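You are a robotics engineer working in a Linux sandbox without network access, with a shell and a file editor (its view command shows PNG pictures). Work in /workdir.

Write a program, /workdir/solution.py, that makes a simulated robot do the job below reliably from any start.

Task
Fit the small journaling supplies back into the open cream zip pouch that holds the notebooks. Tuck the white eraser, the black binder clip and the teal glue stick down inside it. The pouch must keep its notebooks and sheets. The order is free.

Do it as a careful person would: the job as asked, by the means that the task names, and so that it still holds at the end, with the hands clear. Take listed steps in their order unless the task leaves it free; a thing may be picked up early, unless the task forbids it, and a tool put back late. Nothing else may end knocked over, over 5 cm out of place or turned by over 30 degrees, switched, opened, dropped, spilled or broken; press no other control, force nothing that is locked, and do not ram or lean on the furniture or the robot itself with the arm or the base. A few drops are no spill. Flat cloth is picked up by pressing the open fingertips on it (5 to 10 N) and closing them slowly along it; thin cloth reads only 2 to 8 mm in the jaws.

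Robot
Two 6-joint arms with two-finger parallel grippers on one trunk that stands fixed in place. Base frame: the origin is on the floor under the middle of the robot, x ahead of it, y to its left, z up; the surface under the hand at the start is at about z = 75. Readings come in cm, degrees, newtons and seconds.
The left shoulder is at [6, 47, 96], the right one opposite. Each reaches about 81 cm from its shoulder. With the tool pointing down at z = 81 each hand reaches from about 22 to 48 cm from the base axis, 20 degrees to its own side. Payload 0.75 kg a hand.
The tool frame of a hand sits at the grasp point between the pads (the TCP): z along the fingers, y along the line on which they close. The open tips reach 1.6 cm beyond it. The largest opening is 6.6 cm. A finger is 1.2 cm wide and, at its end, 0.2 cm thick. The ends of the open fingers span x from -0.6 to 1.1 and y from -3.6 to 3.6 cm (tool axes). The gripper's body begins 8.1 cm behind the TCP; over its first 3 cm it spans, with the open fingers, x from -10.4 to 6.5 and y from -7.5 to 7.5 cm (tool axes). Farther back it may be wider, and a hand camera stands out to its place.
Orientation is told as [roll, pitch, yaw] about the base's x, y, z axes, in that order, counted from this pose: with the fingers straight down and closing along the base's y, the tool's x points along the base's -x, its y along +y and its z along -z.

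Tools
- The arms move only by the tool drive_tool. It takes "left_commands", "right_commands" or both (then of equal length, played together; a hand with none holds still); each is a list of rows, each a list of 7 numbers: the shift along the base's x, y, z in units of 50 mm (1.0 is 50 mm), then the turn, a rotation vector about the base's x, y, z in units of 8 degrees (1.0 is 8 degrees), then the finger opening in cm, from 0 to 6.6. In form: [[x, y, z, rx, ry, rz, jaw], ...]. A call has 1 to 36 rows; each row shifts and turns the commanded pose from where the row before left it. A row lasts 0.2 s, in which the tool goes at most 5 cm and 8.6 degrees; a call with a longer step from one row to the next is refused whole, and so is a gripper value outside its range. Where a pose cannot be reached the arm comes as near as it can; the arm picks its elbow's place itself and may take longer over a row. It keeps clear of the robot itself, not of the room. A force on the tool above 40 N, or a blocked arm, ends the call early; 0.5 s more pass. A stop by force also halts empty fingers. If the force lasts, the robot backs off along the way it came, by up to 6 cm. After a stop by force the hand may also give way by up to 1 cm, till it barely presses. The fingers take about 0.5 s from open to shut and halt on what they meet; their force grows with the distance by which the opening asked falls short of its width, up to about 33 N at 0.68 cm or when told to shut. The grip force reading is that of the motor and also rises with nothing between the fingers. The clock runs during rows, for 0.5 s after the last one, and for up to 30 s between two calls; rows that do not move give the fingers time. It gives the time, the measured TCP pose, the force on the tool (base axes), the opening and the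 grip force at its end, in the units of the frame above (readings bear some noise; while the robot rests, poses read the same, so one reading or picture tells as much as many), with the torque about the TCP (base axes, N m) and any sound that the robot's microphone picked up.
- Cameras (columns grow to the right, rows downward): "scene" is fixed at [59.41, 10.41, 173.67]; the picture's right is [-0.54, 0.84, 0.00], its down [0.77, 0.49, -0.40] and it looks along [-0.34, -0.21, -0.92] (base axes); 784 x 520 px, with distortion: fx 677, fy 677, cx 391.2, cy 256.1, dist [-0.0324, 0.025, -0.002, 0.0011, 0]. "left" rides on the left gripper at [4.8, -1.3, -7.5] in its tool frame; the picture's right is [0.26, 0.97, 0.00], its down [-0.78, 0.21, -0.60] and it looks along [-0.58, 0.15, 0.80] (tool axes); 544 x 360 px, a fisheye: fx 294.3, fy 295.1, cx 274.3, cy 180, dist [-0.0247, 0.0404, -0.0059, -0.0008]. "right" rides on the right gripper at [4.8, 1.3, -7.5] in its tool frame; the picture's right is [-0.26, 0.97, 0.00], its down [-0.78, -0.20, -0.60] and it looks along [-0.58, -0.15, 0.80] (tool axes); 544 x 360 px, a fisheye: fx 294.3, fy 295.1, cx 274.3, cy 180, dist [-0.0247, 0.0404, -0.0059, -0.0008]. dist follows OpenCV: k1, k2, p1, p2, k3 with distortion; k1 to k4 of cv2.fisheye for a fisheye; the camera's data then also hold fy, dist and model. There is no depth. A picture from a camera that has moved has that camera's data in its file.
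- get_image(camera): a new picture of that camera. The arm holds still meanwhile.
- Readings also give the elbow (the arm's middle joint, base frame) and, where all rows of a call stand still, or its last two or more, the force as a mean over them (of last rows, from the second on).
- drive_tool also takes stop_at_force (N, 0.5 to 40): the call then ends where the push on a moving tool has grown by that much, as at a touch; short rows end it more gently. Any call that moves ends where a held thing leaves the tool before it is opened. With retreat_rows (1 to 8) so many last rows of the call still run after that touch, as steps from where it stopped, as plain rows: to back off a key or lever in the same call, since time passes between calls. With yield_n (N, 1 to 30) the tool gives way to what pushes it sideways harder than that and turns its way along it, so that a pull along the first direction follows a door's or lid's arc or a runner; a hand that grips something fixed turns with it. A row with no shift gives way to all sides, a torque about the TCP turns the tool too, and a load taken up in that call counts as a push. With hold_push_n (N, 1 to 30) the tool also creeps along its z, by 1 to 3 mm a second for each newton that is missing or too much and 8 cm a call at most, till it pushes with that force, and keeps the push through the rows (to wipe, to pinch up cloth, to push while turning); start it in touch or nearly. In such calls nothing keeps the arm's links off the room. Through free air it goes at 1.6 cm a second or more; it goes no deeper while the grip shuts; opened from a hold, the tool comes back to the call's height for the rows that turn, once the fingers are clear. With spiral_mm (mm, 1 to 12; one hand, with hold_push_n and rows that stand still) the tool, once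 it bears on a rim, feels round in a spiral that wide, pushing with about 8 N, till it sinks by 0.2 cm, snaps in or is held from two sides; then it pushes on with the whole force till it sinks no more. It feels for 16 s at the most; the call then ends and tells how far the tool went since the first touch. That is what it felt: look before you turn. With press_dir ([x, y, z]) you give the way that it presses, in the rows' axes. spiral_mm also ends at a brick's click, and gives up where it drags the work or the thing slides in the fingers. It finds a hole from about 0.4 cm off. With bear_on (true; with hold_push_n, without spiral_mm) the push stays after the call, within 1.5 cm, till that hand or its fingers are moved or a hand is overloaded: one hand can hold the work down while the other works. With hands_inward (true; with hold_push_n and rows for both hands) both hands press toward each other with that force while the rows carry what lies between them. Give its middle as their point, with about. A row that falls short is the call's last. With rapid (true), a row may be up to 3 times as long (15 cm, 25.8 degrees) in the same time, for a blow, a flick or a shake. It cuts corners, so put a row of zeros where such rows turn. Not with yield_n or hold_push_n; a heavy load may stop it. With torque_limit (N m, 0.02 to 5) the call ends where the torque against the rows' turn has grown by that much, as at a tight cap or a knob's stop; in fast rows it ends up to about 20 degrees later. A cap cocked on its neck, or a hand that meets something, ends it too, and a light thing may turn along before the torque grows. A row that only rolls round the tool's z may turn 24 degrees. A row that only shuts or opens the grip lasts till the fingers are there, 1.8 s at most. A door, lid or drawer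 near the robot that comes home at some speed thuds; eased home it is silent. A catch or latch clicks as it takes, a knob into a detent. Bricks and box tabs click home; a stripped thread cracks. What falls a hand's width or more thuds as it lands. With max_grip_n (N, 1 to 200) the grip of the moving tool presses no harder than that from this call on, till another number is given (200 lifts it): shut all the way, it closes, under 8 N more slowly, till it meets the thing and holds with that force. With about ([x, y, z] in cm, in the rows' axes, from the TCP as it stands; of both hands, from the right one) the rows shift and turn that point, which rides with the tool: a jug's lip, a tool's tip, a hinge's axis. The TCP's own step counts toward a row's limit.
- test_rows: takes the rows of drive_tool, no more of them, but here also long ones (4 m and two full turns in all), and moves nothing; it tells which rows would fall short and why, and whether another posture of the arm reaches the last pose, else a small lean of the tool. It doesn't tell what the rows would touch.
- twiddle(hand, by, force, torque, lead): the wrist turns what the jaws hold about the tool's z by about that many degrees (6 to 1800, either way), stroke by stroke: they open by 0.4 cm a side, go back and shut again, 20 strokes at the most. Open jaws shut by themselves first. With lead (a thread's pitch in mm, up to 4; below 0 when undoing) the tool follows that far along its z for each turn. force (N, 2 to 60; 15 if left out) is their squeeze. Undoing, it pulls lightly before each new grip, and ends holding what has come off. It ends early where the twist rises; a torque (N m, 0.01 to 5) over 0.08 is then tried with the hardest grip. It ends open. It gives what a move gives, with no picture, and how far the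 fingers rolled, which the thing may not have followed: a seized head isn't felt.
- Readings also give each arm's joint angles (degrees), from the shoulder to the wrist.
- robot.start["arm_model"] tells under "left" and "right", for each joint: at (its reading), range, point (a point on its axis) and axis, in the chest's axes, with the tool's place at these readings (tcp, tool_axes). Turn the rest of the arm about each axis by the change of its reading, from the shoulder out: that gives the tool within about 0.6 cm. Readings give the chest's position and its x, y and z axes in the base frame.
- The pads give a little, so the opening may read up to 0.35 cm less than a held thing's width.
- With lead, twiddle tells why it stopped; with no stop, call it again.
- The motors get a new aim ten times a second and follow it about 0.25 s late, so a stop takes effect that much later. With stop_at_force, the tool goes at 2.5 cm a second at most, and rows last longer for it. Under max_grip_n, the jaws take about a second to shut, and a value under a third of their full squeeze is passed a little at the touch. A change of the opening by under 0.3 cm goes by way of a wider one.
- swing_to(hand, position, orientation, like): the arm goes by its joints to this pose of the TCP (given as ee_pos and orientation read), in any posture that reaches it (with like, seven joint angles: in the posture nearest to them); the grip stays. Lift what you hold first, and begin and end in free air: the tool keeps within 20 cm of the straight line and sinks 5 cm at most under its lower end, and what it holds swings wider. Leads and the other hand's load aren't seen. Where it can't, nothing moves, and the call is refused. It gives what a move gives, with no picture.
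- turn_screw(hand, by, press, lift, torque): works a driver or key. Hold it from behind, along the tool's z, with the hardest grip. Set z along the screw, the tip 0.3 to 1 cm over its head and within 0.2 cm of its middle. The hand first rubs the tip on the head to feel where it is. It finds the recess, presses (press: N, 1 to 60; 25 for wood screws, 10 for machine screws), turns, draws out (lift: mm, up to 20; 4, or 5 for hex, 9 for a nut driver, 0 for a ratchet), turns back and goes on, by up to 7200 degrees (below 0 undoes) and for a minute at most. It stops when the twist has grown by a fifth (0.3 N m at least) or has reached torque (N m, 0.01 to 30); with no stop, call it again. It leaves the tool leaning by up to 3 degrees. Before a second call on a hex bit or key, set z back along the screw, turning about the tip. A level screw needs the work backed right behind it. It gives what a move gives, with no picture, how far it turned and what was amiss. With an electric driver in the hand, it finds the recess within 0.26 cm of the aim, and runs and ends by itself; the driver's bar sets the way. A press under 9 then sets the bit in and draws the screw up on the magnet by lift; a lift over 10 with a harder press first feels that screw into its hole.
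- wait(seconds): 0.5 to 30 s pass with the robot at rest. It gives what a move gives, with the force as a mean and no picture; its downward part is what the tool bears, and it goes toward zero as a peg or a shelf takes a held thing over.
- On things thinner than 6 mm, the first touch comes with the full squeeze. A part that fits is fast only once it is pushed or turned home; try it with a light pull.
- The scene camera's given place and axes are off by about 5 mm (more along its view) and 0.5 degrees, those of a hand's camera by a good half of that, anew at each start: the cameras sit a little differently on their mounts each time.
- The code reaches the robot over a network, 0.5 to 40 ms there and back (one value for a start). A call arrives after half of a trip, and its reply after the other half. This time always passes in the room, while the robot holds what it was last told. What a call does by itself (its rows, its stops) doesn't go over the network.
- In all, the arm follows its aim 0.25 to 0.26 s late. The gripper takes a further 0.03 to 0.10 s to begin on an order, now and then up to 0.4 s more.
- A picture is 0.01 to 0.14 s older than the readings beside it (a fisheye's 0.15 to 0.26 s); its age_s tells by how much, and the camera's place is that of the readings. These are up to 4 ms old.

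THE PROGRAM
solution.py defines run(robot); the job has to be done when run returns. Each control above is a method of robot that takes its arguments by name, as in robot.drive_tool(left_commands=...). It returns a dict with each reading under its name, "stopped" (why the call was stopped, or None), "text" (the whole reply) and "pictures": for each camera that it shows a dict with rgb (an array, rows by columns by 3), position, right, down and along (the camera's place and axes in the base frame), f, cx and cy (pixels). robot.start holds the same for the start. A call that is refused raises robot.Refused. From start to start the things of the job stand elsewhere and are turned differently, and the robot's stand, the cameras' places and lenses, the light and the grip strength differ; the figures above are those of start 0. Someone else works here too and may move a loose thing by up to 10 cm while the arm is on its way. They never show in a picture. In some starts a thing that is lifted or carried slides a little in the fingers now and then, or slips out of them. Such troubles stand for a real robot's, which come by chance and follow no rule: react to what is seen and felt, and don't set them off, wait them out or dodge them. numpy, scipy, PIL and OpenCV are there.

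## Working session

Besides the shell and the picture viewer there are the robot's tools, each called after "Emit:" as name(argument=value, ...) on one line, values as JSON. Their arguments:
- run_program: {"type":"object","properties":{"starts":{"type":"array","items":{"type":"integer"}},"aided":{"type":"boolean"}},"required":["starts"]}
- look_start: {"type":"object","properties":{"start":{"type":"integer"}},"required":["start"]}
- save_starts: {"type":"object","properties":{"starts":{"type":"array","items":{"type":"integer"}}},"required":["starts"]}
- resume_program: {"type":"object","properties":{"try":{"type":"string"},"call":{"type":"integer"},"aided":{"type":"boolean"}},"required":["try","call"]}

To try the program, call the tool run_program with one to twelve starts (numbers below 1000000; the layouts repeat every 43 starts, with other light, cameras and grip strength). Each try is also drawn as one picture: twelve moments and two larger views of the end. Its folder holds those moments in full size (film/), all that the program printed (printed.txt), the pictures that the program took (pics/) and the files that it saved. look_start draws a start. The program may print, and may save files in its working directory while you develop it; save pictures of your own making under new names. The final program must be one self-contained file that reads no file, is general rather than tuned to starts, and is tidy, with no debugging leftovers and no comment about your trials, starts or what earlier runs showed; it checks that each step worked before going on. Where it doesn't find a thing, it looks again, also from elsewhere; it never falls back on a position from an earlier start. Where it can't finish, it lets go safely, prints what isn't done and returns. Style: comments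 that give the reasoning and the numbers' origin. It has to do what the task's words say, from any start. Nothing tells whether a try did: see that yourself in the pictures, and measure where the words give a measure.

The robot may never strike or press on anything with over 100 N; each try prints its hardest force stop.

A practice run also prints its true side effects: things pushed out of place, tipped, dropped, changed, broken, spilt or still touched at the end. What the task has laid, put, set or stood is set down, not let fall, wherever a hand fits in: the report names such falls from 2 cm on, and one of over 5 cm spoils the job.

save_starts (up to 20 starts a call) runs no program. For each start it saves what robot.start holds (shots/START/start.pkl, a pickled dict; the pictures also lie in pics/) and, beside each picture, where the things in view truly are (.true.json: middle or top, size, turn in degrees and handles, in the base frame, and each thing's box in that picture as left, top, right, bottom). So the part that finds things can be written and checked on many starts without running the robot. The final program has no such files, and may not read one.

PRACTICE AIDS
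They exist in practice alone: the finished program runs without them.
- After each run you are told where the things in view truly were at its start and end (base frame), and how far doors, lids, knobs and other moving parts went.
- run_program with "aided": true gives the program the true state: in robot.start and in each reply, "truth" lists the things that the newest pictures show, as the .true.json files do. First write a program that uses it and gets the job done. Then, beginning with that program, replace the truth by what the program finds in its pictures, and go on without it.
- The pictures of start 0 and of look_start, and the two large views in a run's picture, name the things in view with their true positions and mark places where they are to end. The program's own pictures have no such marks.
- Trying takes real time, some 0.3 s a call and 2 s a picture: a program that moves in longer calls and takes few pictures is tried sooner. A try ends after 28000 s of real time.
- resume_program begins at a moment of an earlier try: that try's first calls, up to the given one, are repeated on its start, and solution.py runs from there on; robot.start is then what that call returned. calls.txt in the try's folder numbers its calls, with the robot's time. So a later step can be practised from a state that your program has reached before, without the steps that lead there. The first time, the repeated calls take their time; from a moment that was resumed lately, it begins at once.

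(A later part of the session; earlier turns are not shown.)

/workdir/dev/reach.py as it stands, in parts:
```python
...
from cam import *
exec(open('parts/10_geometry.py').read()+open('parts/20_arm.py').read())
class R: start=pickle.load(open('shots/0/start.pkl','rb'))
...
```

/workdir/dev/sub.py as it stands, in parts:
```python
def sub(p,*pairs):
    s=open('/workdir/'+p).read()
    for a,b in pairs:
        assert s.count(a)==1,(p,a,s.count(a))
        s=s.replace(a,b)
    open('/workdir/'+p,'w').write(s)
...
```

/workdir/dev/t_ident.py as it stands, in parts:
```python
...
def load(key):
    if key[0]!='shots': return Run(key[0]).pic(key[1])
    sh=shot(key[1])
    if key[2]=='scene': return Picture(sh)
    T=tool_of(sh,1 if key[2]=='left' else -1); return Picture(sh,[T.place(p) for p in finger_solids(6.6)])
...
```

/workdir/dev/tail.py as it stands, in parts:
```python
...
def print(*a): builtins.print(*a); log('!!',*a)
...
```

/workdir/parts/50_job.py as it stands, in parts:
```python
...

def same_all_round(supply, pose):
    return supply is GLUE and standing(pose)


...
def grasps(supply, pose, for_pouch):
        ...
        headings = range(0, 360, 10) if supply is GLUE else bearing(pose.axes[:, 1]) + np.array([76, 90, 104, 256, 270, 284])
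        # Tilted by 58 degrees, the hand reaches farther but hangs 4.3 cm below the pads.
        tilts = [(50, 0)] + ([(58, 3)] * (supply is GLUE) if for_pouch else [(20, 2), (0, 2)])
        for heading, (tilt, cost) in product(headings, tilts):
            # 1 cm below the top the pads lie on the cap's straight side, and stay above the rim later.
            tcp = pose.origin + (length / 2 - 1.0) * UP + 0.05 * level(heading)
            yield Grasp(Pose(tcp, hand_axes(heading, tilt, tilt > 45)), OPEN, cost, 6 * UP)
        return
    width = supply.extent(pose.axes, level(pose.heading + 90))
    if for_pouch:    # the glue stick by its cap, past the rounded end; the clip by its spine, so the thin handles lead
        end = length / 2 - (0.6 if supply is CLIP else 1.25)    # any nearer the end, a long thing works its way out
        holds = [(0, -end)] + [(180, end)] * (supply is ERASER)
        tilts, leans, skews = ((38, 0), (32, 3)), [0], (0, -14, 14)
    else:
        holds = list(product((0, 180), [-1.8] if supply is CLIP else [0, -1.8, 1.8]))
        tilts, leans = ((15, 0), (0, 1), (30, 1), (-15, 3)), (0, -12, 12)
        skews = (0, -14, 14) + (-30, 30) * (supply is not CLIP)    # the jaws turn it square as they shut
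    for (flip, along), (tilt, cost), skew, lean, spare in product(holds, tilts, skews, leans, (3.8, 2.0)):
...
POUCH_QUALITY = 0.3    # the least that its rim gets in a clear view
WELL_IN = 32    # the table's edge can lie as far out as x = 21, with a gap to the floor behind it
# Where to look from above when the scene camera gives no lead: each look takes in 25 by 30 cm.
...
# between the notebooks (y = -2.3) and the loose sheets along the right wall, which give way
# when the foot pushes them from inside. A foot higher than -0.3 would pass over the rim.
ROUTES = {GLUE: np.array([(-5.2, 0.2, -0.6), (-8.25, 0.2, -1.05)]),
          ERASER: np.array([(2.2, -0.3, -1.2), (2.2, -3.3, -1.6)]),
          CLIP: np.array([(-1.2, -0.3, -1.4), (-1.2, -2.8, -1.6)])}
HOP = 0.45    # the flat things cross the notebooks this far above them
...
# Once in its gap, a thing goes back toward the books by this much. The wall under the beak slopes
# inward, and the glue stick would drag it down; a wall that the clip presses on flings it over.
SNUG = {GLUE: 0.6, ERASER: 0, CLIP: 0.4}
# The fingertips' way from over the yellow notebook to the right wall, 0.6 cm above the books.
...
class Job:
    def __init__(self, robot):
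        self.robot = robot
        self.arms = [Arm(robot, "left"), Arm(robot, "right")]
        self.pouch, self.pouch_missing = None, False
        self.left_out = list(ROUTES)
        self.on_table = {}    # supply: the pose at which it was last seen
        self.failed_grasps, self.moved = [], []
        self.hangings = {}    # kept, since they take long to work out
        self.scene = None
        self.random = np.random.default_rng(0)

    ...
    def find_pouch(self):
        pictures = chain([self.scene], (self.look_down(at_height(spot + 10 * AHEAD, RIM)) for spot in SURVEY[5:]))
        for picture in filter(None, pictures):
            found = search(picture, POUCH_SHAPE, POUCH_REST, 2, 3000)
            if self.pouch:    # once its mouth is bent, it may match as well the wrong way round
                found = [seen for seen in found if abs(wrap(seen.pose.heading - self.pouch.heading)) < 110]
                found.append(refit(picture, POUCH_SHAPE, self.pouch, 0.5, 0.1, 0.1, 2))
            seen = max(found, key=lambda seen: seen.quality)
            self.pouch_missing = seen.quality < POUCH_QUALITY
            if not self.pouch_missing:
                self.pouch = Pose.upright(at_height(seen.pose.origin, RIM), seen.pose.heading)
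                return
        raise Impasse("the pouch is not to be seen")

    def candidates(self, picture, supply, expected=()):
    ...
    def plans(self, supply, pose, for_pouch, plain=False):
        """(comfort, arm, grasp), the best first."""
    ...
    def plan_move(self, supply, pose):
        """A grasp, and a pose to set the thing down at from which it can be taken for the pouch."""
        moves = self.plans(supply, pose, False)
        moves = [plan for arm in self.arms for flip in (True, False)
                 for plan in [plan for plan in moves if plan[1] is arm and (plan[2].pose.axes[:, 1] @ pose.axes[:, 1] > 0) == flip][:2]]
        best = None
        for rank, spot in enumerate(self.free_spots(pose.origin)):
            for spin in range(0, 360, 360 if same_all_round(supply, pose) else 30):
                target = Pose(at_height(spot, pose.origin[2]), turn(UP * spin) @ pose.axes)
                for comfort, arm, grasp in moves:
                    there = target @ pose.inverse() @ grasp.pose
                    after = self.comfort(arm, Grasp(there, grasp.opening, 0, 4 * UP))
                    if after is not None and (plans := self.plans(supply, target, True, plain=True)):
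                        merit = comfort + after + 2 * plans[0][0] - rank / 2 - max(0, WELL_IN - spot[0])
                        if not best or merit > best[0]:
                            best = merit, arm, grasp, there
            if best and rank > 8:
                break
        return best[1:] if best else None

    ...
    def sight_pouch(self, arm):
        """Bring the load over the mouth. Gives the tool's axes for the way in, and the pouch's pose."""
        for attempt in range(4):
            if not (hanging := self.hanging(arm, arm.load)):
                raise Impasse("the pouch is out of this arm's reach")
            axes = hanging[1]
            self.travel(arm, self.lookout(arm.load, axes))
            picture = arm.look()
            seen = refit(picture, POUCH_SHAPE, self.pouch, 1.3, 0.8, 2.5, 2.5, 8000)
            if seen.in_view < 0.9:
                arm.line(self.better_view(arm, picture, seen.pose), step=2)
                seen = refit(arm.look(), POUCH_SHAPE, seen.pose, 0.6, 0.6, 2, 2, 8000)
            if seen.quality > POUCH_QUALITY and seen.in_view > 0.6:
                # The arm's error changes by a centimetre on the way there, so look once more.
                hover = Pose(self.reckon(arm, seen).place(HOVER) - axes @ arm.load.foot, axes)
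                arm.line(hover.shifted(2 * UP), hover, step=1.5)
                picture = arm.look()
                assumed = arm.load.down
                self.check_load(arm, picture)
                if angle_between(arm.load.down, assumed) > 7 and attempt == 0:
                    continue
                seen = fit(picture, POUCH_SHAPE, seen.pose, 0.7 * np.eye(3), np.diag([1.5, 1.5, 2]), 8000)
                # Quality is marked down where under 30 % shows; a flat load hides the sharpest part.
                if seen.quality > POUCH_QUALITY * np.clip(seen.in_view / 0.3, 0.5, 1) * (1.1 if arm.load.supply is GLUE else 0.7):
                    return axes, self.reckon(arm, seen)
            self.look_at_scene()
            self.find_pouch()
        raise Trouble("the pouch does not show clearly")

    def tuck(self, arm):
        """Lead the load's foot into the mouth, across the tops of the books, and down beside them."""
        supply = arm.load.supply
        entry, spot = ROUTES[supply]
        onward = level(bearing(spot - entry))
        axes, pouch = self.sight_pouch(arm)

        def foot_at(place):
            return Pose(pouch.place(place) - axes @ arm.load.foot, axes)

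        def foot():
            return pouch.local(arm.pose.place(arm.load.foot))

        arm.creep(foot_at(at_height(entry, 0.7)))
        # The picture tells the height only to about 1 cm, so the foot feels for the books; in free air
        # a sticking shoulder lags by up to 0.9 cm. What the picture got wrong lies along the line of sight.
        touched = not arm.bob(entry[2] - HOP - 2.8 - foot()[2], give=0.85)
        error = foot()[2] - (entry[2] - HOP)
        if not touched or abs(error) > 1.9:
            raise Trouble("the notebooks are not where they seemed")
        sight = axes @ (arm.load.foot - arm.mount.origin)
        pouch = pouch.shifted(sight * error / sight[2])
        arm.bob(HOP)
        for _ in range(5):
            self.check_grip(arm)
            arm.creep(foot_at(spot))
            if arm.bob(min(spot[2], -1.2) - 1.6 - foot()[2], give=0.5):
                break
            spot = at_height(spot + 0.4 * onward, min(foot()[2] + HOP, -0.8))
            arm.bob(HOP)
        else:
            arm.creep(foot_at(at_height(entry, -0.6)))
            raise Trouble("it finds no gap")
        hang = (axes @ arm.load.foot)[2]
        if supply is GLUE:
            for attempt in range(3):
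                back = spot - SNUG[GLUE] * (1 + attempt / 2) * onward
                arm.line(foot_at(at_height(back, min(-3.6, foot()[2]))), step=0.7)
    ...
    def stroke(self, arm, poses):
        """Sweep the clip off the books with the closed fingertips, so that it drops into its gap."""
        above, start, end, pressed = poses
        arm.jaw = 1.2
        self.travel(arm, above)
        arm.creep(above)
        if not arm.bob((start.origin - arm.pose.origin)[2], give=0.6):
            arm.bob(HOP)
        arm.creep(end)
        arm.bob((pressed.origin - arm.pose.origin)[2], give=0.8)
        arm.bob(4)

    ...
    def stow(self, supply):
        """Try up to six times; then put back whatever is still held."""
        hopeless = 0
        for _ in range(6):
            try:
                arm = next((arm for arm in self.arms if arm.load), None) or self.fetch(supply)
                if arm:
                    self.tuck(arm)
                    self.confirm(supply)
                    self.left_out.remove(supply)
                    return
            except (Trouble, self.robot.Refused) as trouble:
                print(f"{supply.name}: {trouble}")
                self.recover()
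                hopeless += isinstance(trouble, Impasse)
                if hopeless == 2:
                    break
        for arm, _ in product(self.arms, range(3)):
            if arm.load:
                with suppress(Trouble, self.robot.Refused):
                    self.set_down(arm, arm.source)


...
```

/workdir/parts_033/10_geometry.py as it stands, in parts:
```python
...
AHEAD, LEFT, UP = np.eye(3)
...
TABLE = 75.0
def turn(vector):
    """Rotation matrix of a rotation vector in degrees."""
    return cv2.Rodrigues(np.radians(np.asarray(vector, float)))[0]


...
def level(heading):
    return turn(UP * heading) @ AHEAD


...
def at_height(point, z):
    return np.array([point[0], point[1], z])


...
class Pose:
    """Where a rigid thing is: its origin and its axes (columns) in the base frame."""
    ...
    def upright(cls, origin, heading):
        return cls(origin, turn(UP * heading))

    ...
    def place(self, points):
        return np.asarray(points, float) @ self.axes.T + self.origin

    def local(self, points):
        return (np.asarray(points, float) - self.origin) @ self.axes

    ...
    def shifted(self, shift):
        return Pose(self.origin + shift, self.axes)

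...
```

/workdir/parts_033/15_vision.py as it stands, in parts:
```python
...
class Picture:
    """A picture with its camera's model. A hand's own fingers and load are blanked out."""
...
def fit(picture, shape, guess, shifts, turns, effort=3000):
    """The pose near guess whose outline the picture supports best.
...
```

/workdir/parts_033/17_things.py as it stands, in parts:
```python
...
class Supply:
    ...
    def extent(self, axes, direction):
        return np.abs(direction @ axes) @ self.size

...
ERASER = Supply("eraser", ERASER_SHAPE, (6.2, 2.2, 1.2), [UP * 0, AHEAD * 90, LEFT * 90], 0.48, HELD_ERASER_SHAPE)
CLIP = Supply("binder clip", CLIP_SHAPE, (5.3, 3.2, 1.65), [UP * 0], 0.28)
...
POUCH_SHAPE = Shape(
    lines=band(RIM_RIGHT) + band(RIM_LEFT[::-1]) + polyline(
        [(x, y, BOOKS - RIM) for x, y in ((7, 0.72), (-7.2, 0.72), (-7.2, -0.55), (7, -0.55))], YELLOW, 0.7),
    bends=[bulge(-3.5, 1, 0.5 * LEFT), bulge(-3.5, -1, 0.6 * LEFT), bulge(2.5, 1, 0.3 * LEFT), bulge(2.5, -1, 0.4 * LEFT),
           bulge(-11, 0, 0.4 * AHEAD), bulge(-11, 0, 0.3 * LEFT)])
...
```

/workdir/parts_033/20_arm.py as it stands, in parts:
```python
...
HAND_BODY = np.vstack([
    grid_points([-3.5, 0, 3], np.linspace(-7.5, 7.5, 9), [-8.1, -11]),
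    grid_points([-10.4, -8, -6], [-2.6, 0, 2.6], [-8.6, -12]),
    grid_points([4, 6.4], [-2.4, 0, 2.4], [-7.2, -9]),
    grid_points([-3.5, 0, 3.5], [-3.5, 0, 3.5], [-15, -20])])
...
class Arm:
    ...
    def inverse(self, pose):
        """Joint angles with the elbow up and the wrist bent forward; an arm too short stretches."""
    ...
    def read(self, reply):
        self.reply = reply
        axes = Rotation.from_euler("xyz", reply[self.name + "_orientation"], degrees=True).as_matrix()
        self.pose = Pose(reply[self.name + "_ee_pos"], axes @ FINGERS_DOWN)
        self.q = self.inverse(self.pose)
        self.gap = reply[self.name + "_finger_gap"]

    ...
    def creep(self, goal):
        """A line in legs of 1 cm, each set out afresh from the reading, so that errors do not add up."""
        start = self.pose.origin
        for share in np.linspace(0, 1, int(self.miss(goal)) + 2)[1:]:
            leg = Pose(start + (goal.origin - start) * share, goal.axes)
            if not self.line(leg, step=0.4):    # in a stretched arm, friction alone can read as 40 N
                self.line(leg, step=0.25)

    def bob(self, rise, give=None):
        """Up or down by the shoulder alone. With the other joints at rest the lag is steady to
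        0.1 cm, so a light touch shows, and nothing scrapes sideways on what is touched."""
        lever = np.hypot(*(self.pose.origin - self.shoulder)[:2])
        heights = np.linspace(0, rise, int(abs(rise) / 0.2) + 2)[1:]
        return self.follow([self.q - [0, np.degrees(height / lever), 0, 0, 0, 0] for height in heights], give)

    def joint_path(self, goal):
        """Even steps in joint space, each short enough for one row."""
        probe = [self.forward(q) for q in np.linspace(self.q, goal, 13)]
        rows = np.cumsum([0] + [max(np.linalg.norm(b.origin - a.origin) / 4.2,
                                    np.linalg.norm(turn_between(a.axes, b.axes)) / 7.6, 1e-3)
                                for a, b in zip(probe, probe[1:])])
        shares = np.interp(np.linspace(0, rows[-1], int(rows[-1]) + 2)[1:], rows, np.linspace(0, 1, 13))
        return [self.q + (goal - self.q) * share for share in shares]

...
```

```bash
cd /workdir && python - <<'EOF'
exec(open('/workdir/dev/sub.py').read())
sub('parts/20_arm.py',
('''    def joint_path(self, goal):''','''    def hop(self, rise):
        """Up by most of this, however much the shoulder sticks as it reverses."""
        height = self.pose.origin[2] + rise
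        for _ in range(3):
            if (lack := height - self.pose.origin[2]) > rise / 3:
                self.bob(lack)

    def joint_path(self, goal):'''))
sub('parts/50_job.py',
('''def same_all_round(''','''def on_edge(supply, pose):
    return supply is ERASER and abs(pose.axes[2, 1]) > 0.9


def same_all_round('''),
('''    width = supply.extent(pose.axes, level(pose.heading + 90))
''','''    if for_pouch and on_edge(supply, pose):    # held by its broad faces, it would stand across the slit
        return
    width = supply.extent(pose.axes, level(pose.heading + 90))
'''),
('WELL_IN = 32 ','WELL_IN = 35 '),
('''# when the foot pushes them from inside. A foot higher than -0.3 would pass over the rim.
''','''# when the foot pushes them from inside. A foot higher than -0.3 would pass over the rim.
# The eraser enters over the middle of the yellow notebook: if it took its height from the grey
# one, 0.45 cm lower, it would drag the wall along and make the whole pouch lean.
'''),
('(2.2, -0.3, -1.2), (2.2, -3.3, -1.6)','(2.2, 0.5, -1.2), (2.2, -3.3, -1.6)'),
('ERASER: 0, CLIP: 0.4}','ERASER: 0.3, CLIP: 0.4}'),
('''# inward, and the glue stick would drag it down; a wall that the clip presses on flings it over.''',
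 '''# inward, and the glue stick would drag it down; rubber clings to canvas; and a wall that the clip
# presses on flings it over.'''),
('''        """A grasp, and a pose to set the thing down at from which it can be taken for the pouch."""
''','''        """A grasp, and a pose to set the thing down at from which it can be taken for the pouch.

        An eraser on edge is rolled by 40 degrees, past the 29 at which it topples onto its face."""
        rolls = (40, -40) if on_edge(supply, pose) else [0]
'''),
('''            for spin in range(0, 360, 360 if same_all_round(supply, pose) else 30):
                target = Pose(at_height(spot, pose.origin[2]), turn(UP * spin) @ pose.axes)
                for comfort, arm, grasp in moves:
                    there = target @ pose.inverse() @ grasp.pose
''','''            for spin, roll in product(range(0, 360, 360 if same_all_round(supply, pose) else 30), rolls):
                target = Pose(at_height(spot, pose.origin[2]), turn(UP * spin) @ pose.axes @ turn(AHEAD * roll))
                for comfort, arm, grasp in moves:
                    there = target @ pose.inverse() @ grasp.pose
                    if roll and there.place(HAND_BODY)[:, 2].min() < TABLE + 2:
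                        continue
'''),
('''                seen = fit(picture, POUCH_SHAPE, seen.pose, 0.7 * np.eye(3), np.diag([1.5, 1.5, 2]), 8000)
''','''                # The mouth is all parallel lines, so a fit from one start may settle on the wrong ones.
                guesses = (seen.pose.shifted(seen.pose.axes[:, 1] * across) for across in (-1, 0, 1))
                seen = max((fit(picture, POUCH_SHAPE, guess, 0.7 * np.eye(3), np.diag([1.5, 1.5, 2]), 5000) for guess in guesses),
                           key=lambda seen: seen.quality * max(seen.in_view, 0.3) - 0.15 * seen.in_view)
'''),
('''        pouch = pouch.shifted(sight * error / sight[2])
        arm.bob(HOP)''','''        pouch = pouch.shifted(sight * error / sight[2])
        arm.hop(HOP)'''),
('''min(foot()[2] + HOP, -0.8))
            arm.bob(HOP)''','''min(foot()[2] + HOP, -0.8))
            arm.hop(HOP)'''),
('''give=0.6):
            arm.bob(HOP)''','''give=0.6):
            arm.hop(HOP)'''),
)
EOF
sh build.sh && python - <<'EOF'
exec(open('/workdir/dev/lib.py').read())
import time
st=pickle.load(open('/workdir/shots/0/start.pkl','rb'))
class R: start=st
job=Job(R()); job.scene=Picture(st['pictures']['scene']); job.find_pouch(); print(job.pouch.origin)
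for hd,xy in ((20,(35,-5)),(100,(30,10)),(200,(26,-15))):
    pose=Pose.upright([*xy,0],hd)@ERASER.rests[1]
    t=time.time(); print(on_edge(ERASER,pose),len(job.plans(ERASER,pose,True)),end=' '); m=job.plan_move(ERASER,pose)
    if m:
        arm,g,there=m; tg=there@g.pose.inverse()@pose
        print(arm.name,g.cost,g.pose.axes[:,2].round(2),there.origin.round(1),there.axes[:,2].round(2),tg.axes[2].round(2),there.place(HAND_BODY)[:,2].min().round(1),round(time.time()-t,1))
    else: print(None)
EOF
```

```text
[ 56.28047595 -15.64867774  87.5       ]
True 0 right 0.0 [ 0.24  0.09 -0.97] [ 34.5 -23.8  76.7] [ 0.66  0.15 -0.74] [-0.    0.77  0.64] 77.3 2.3
True 0 left 0.0 [ 0.04 -0.25 -0.97] [30.5 10.  76.7] [-0.57 -0.36 -0.74] [-0.    0.77 -0.64] 77.3 2.9
True 0 right 0.0 [-0.24 -0.09 -0.97] [ 35.  -24.5  76.7] [ 0.36  0.57 -0.74] [-0.    0.77 -0.64] 77.3 2.2
```

```bash
cd /workdir && grep -l "STROKE" runs/03*/log.txt; python - <<'EOF'
exec(open('/workdir/dev/sub.py').read())
sub('parts/50_job.py',
('''        self.pouch, self.pouch_missing = None, False
''','''        self.pouch, self.pouch_missing = None, False
        self.upright = None    # the pouch as it was first seen
'''),
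('''seen.pose.heading)
                return
''','''seen.pose.heading)
                self.upright = self.upright or self.pouch
                return
'''),
('''    def tuck(self, arm):
''','''    def straighten(self, arm):
        """If the mouth has only gone sideways, the pouch leans, and a push from above would upset it.
        Nudge it upright from outside with the load's foot."""
        along, lean, _ = self.upright.local(self.pouch.origin)
        if 2 < abs(lean) < 7 and abs(along) < 1.5:
            axes, pouch = self.sight_pouch(arm)
            clear, wall = 6.5 * np.sign(lean), 3.6 * np.sign(lean)
            for y, z in ((clear, 1.3), (clear, -4), (wall - lean, -4), (clear - lean, -3), (clear - lean, 2)):
                arm.creep(Pose(pouch.place([-1, y, z]) - axes @ arm.load.foot, axes))
            self.pouch = self.upright

    def tuck(self, arm):
'''),
('''                if arm:
                    self.tuck(arm)''','''                if arm:
                    self.straighten(arm)
                    self.tuck(arm)'''))
EOF
cp dev/tail.py dev/tail_plain.py
python - <<'EOF'
import json,glob
for n in (2,18,22):
    f=sorted(glob.glob(f'/workdir/shots/{n}/pics/*scene*true.json'))
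    t=json.load(open(f[0])); t=t if isinstance(t,list) else t.get('things')
    print(n,[(x['name'],x['centre']) for x in t if x['name'] in('canvas zip pouch','eraser','glue stick','binder clip')])
EOF
grep -h -m1 "cand gl" runs/033_start{131,147,151}/log.txt; python -c "
import pickle; s=pickle.load(open('/workdir/shots/2/start.pkl','rb')); print(s['left_ee_pos'],s['right_ee_pos'],s.keys())
s=pickle.load(open('/workdir/shots/18/start.pkl','rb')); print(s['left_ee_pos'],s['right_ee_pos'])
s=pickle.load(open('/workdir/shots/22/start.pkl','rb')); print(s['left_ee_pos'],s['right_ee_pos'])"
```

```text
2 [('glue stick', [36.6, 18.6, 79.8]), ('canvas zip pouch', [62.1, -0.5, 80.8]), ('eraser', [22.7, 17.5, 75.6]), ('binder clip', [30.1, -13.0, 75.8])]
18 [('glue stick', [51.7, 25.0, 79.8]), ('canvas zip pouch', [62.1, -0.5, 80.8]), ('eraser', [27.0, 17.4, 75.6]), ('binder clip', [36.7, -15.1, 75.8])]
22 [('glue stick', [26.8, 17.7, 79.8]), ('canvas zip pouch', [57.1, -5.5, 80.8]), ('eraser', [38.0, -8.5, 75.6]), ('binder clip', [27.7, 5.2, 75.8])]
  003_scene cand gl 0.56/0.67@[37 18] 
  003_scene cand gl 0.65/0.72@[53 25] 
  003_scene cand gl 0.58/0.67@[27 17] 
[37.07, 24.72, 106.4] [28.43, -5.6, 106.28] dict_keys(['stopped', 'text', 'time_s', 'left_ee_pos', 'left_orientation', 'left_contact_force', 'left_ft_torque', 'left_finger_gap', 'left_grip_force', 'left_joint angles', 'left_elbow', 'right_ee_pos', 'right_orientation', 'right_contact_force', 'right_ft_torque', 'right_finger_gap', 'right_grip_force', 'right_joint angles', 'right_elbow', 'chest position', 'chest axes', 'pictures', 'arm_model'])
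[31.21, 16.68, 106.44] [28.02, -7.41, 106.27]
[26.48, 11.84, 111.81] [32.42, -14.32, 106.37]
```

Emit:
save_starts(starts=[174,190,194])

```text
shots/174: start.pkl, pics/000_scene.true.json, pics/000_right.true.json, pics/000_left.true.json
shots/190: start.pkl, pics/000_scene.true.json, pics/000_right.true.json, pics/000_left.true.json
shots/194: start.pkl, pics/000_scene.true.json, pics/000_right.true.json, pics/000_left.true.json
```

```bash
cd /workdir && ls && cat build.sh && wc -l parts/*.py dev/tail*.py && cat dev/tail.py
```

```text
build.sh
dev
log.txt
parts
parts_020
parts_022
parts_024
parts_025
parts_026
parts_028
parts_033
pics
runs
shots
solution.py
start0
view
cat /workdir/parts/*.py > /workdir/solution.py; [ "$1" = final ] || cat /workdir/dev/tail.py >> /workdir/solution.py
  106 parts/10_geometry.py
  248 parts/15_vision.py
   83 parts/17_things.py
  217 parts/20_arm.py
  655 parts/50_job.py
   98 dev/tail.py
   98 dev/tail_plain.py
 1505 total


# ======== development logging (not part of the solution)
import builtins, pickle, time as _time
_LOG=open('log.txt','w'); _REC=[]; _S={'n':0,'truth':{},'pic':None,'job':None}
def log(*a): builtins.print(*a,file=_LOG,flush=True)
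def print(*a): builtins.print(*a); log('!!',*a)
_NAMES={id(GLUE_SHAPE):'glue stick',id(HELD_GLUE_SHAPE):'glue stick',id(ERASER_SHAPE):'eraser',id(HELD_ERASER_SHAPE):'eraser',id(CLIP_SHAPE):'binder clip',id(POUCH_SHAPE):'canvas zip pouch'}
def _pp(p): return (p.origin.copy(),p.axes.copy())
def _tpouch():
    t=_S['truth'].get('canvas zip pouch')
    if t:
        k=np.array(t['corners']); P=Pose.upright(at_height(t['centre'],0),bearing(k[0]-k[1]+k[3]-k[2]))
        if 'TP' not in _S or np.linalg.norm(P.origin-_S['TP'].origin)>1.2: _S['TP']=P; log('  true pouch',P.origin.round(1),round(P.heading))
        return _S['TP']
def _where(n):
    t=_S['now'].get(n); P=_tpouch()
    return '' if not(t and P) else f"{n[:2]}{P.local(t['centre']).round(1)} t{t.get('tilt')} {t.get('foot_top_z')}"
class _Tipped(Exception): pass
class _Robot:
    def __init__(s,r): s.r=r; s.start=r.start; s.Refused=r.Refused; s.t=0
    def drive_tool(s,**k):
        _S['n']+=1; o=s.r.drive_tool(**k); s.t=o['time_s']
        h='left' if 'left_commands' in k else 'right'; a=[a for a in _S['job'].arms if a.name==h][0]
        _REC.append(dict(kind='drive',n=_S['n'],who=[__import__('sys')._getframe(i).f_code.co_name for i in (2,3,4,5)],rows=len(k[h+'_commands']),cmd=a.commanded.origin.copy(),pos=np.array(o[h+'_ee_pos']),force=np.array(o[h+'_contact_force']),gap=o[h+'_finger_gap'],stop=o['stopped']))
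        if o['stopped']: log('STOP',_S['n'],o['stopped'])
        return o
    def get_image(s,camera):
        _S['n']+=1; o=s.r.get_image(camera=camera); _S['pic']=f"{_S['n']:03d}_{camera}"
        _S['now']={t['name']:t for t in o.get('truth',[])}; _S['truth'].update(_S['now'])
        if _S['now'].get('canvas zip pouch',{}).get('centre',[0,0,99])[2]<79: _S['tipped']=_S.get('tipped',0)+1
        if _S.get('tipped',0)>1: log('!! TIPPED'); raise _Tipped
        arm=[a for a in _S['job'].arms if a.name==camera]
        _REC.append(dict(kind='pic',pic=_S['pic'],truth=_S['now'],gap=arm[0].gap if arm else None,tool=_pp(arm[0].pose) if arm else None,load=(arm[0].load.supply.name,_pp(arm[0].load.pose)) if arm and arm[0].load else None,pouch=_pp(_S['job'].pouch) if _S['job'].pouch else None)); return o
_pinit=Picture.__init__
def _pi(s,*a): _pinit(s,*a); s.name=_S['pic']
Picture.__init__=_pi
_search,_fit=search,fit; _depth=[0]
def search(picture,shape,rest,count,*a):
    _depth[0]+=1; r=_search(picture,shape,rest,count,*a); _depth[0]-=1; n=_NAMES[id(shape)]; t=_S['now'].get(n)
    _REC.append(dict(kind='search',pic=picture.name,name=n,rest=_pp(rest),found=[(_pp(x.pose),x.quality,x.in_view) for x in r]))
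    return r
def fit(picture,shape,guess,shifts,turns,effort=3000):
    r=_fit(picture,shape,guess,shifts,turns,effort)
    if not _depth[0]:
        n=_NAMES[id(shape)]; who=__import__('sys')._getframe(1).f_code.co_name; who=__import__('sys')._getframe(2).f_code.co_name if who=='refit' else who
        _REC.append(dict(kind='fit',who=who,pic=picture.name,name=n,guess=_pp(guess),shifts=shifts,turns=turns,effort=effort,pose=_pp(r.pose),q=r.quality,v=r.in_view))
        if who!='<genexpr>': log(f'  {picture.name} {who} {n[:2]} q{r.quality:.2f} r{r.relief:.2f} v{r.in_view:.2f} d{guess.local(r.pose.origin).round(1)} w{(turn_between(guess.axes,r.pose.axes)@guess.axes).round()}')
    return r
def _wrap(cls,name,before=None,after=None):
    f=getattr(cls,name)
    def g(s,*a,**k):
        if before: before(s,*a,**k)
        r=f(s,*a,**k)
        if after: after(r,s,*a,**k)
        return r
    setattr(cls,name,g)
def _cand(r,s,picture,supply,*a):
    t=_S['now'].get(supply.name)
    log(f'  {picture.name} cand {supply.name[:2]}',' '.join(f"{x.quality:.2f}/{x.relief:.2f}@{x.pose.origin[:2].round().astype(int)}"+('*' if t and np.linalg.norm((x.pose.origin-t['centre'])[:2])<4 else '') for x in r[:3]), f"true {t['centre']} {t['yaw']}" if t and supply is _S.get('sup') else '')
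_wrap(Job,'candidates',after=_cand)
_wrap(Job,'locate',before=lambda s,sup,**k:(_S.update(sup=sup),log(f'{"  confirm" if k else "=="} {sup.name} t={s.robot.t}')),after=lambda r,s,sup,**k:r and log('  located',r.origin.round(1),round(r.heading)))
_wrap(Job,'take',before=lambda s,sup,p,a,g:log(f'take {a.name} hd{bearing(g.pose.axes[:,2]):.0f} tilt{np.degrees(np.arccos(-g.pose.axes[2,2])):.0f} open{g.opening:.1f} cost{g.cost:.1f} comfort{s.comfort(a,g):.0f} q{a.inverse(g.pose).round()}'),
      after=lambda r,s,sup,p,a,g:log(f'  taken gap {a.gap} foot{a.load.foot.round(1)} tilt{a.load.tilt:.0f}'))
_wrap(Job,'set_down',before=lambda s,a,g:log('set_down',g.origin.round()))
_wrap(Job,'plan_move',before=lambda *a:_S.update(c=_time.process_time()),after=lambda r,*a:log('  plan_move',bool(r),round(_time.process_time()-_S['c'],1),'s'))
def _sp(r,s,a):
    _S['P']=r[1]; log(f'tuck {a.name} q{a.q.round()} tilt{a.load.tilt:.0f} foot{a.load.foot.round(1)}'); _S['in']=a; _state(a,False)
def _state(a,look=True):
    if not a.load or not _S['truth'] and not _S.get('P'): return
    if look and _S['truth']: a.look()
    L=a.load; P=_S['P']; T=a.pose@L.pose
    log(f"   believed centre{(P.local(T.origin)+RIM*UP).round(1)} foot{(P.local(a.pose.place(L.foot))+RIM*UP).round(1)} | {_where(L.supply.name)} "+(' '.join(f"{m[:2]}{_tpouch().local(_S['now'][m]['centre'])[1]:.1f}" for m in ('kraft card','grey notebook','yellow notebook') if m in _S['now']) if _tpouch() else ''))
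_wrap(Job,'sight_pouch',after=_sp)
_wrap(Arm,'bob',after=lambda r,a,*x,**k:(log('   sink',r) if k.get('give') else log('   hop'),_S.get('in') is a and _state(a)))
_wrap(Arm,'creep',after=lambda r,a,*x,**k:_S.get('in') is a and _state(a))
_wrap(Arm,'line',after=lambda r,a,*x,**k:k.get('give') and (log('   sink',r),_S.get('in') is a and _state(a)))
def _done(r,s,a):
    _S['in']=None
    if _S['truth']: a.look(); log('  END',' | '.join(filter(None,map(_where,('glue stick','eraser','binder clip')))),_S['truth']['canvas zip pouch']['centre'])
_wrap(Job,'tuck',after=_done)
_wrap(Job,'check_load',after=lambda r,s,a,p:log(f'  {p.name} check_load foot{a.load.foot.round(1)} tilt{a.load.tilt:.0f} lean{a.load.lean:.0f}'))
_wrap(Job,'poke',before=lambda s,a:log('   sink poke'))
_wrap(Job,'sinks',after=lambda r,s,a:log('   gone',r,a.gap))
_wrap(Job,'recover',before=lambda s:_S.update({'in':None}))
_wrap(Job,'__init__',after=lambda r,s,robot:_S.update(job=s))
_run=run
def run(robot):
    _S['now']={}
    try: _run(_Robot(robot))
    except _Tipped: print('pouch tipped')
    finally: pickle.dump(_REC,open('rec.pkl','wb')); log('cpu',round(_time.process_time()))
_wrap(Job,'clip_on_books',after=lambda r,s:log('  on books',r))
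def _st(a):
    if _S['truth']: a.look(); log('   stroke',_where('binder clip'))
_wrap(Job,'stroke',before=lambda s,a,p:(log('  STROKE'),_S.update(stroke=a)),after=lambda r,s,a,p:_S.update(stroke=None))
_wrap(Arm,'creep',after=lambda r,a,*x,**k:_S.get('stroke') and _st(a))
_wrap(Arm,'bob',after=lambda r,a,*x,**k:_S.get('stroke') and _st(a))
```

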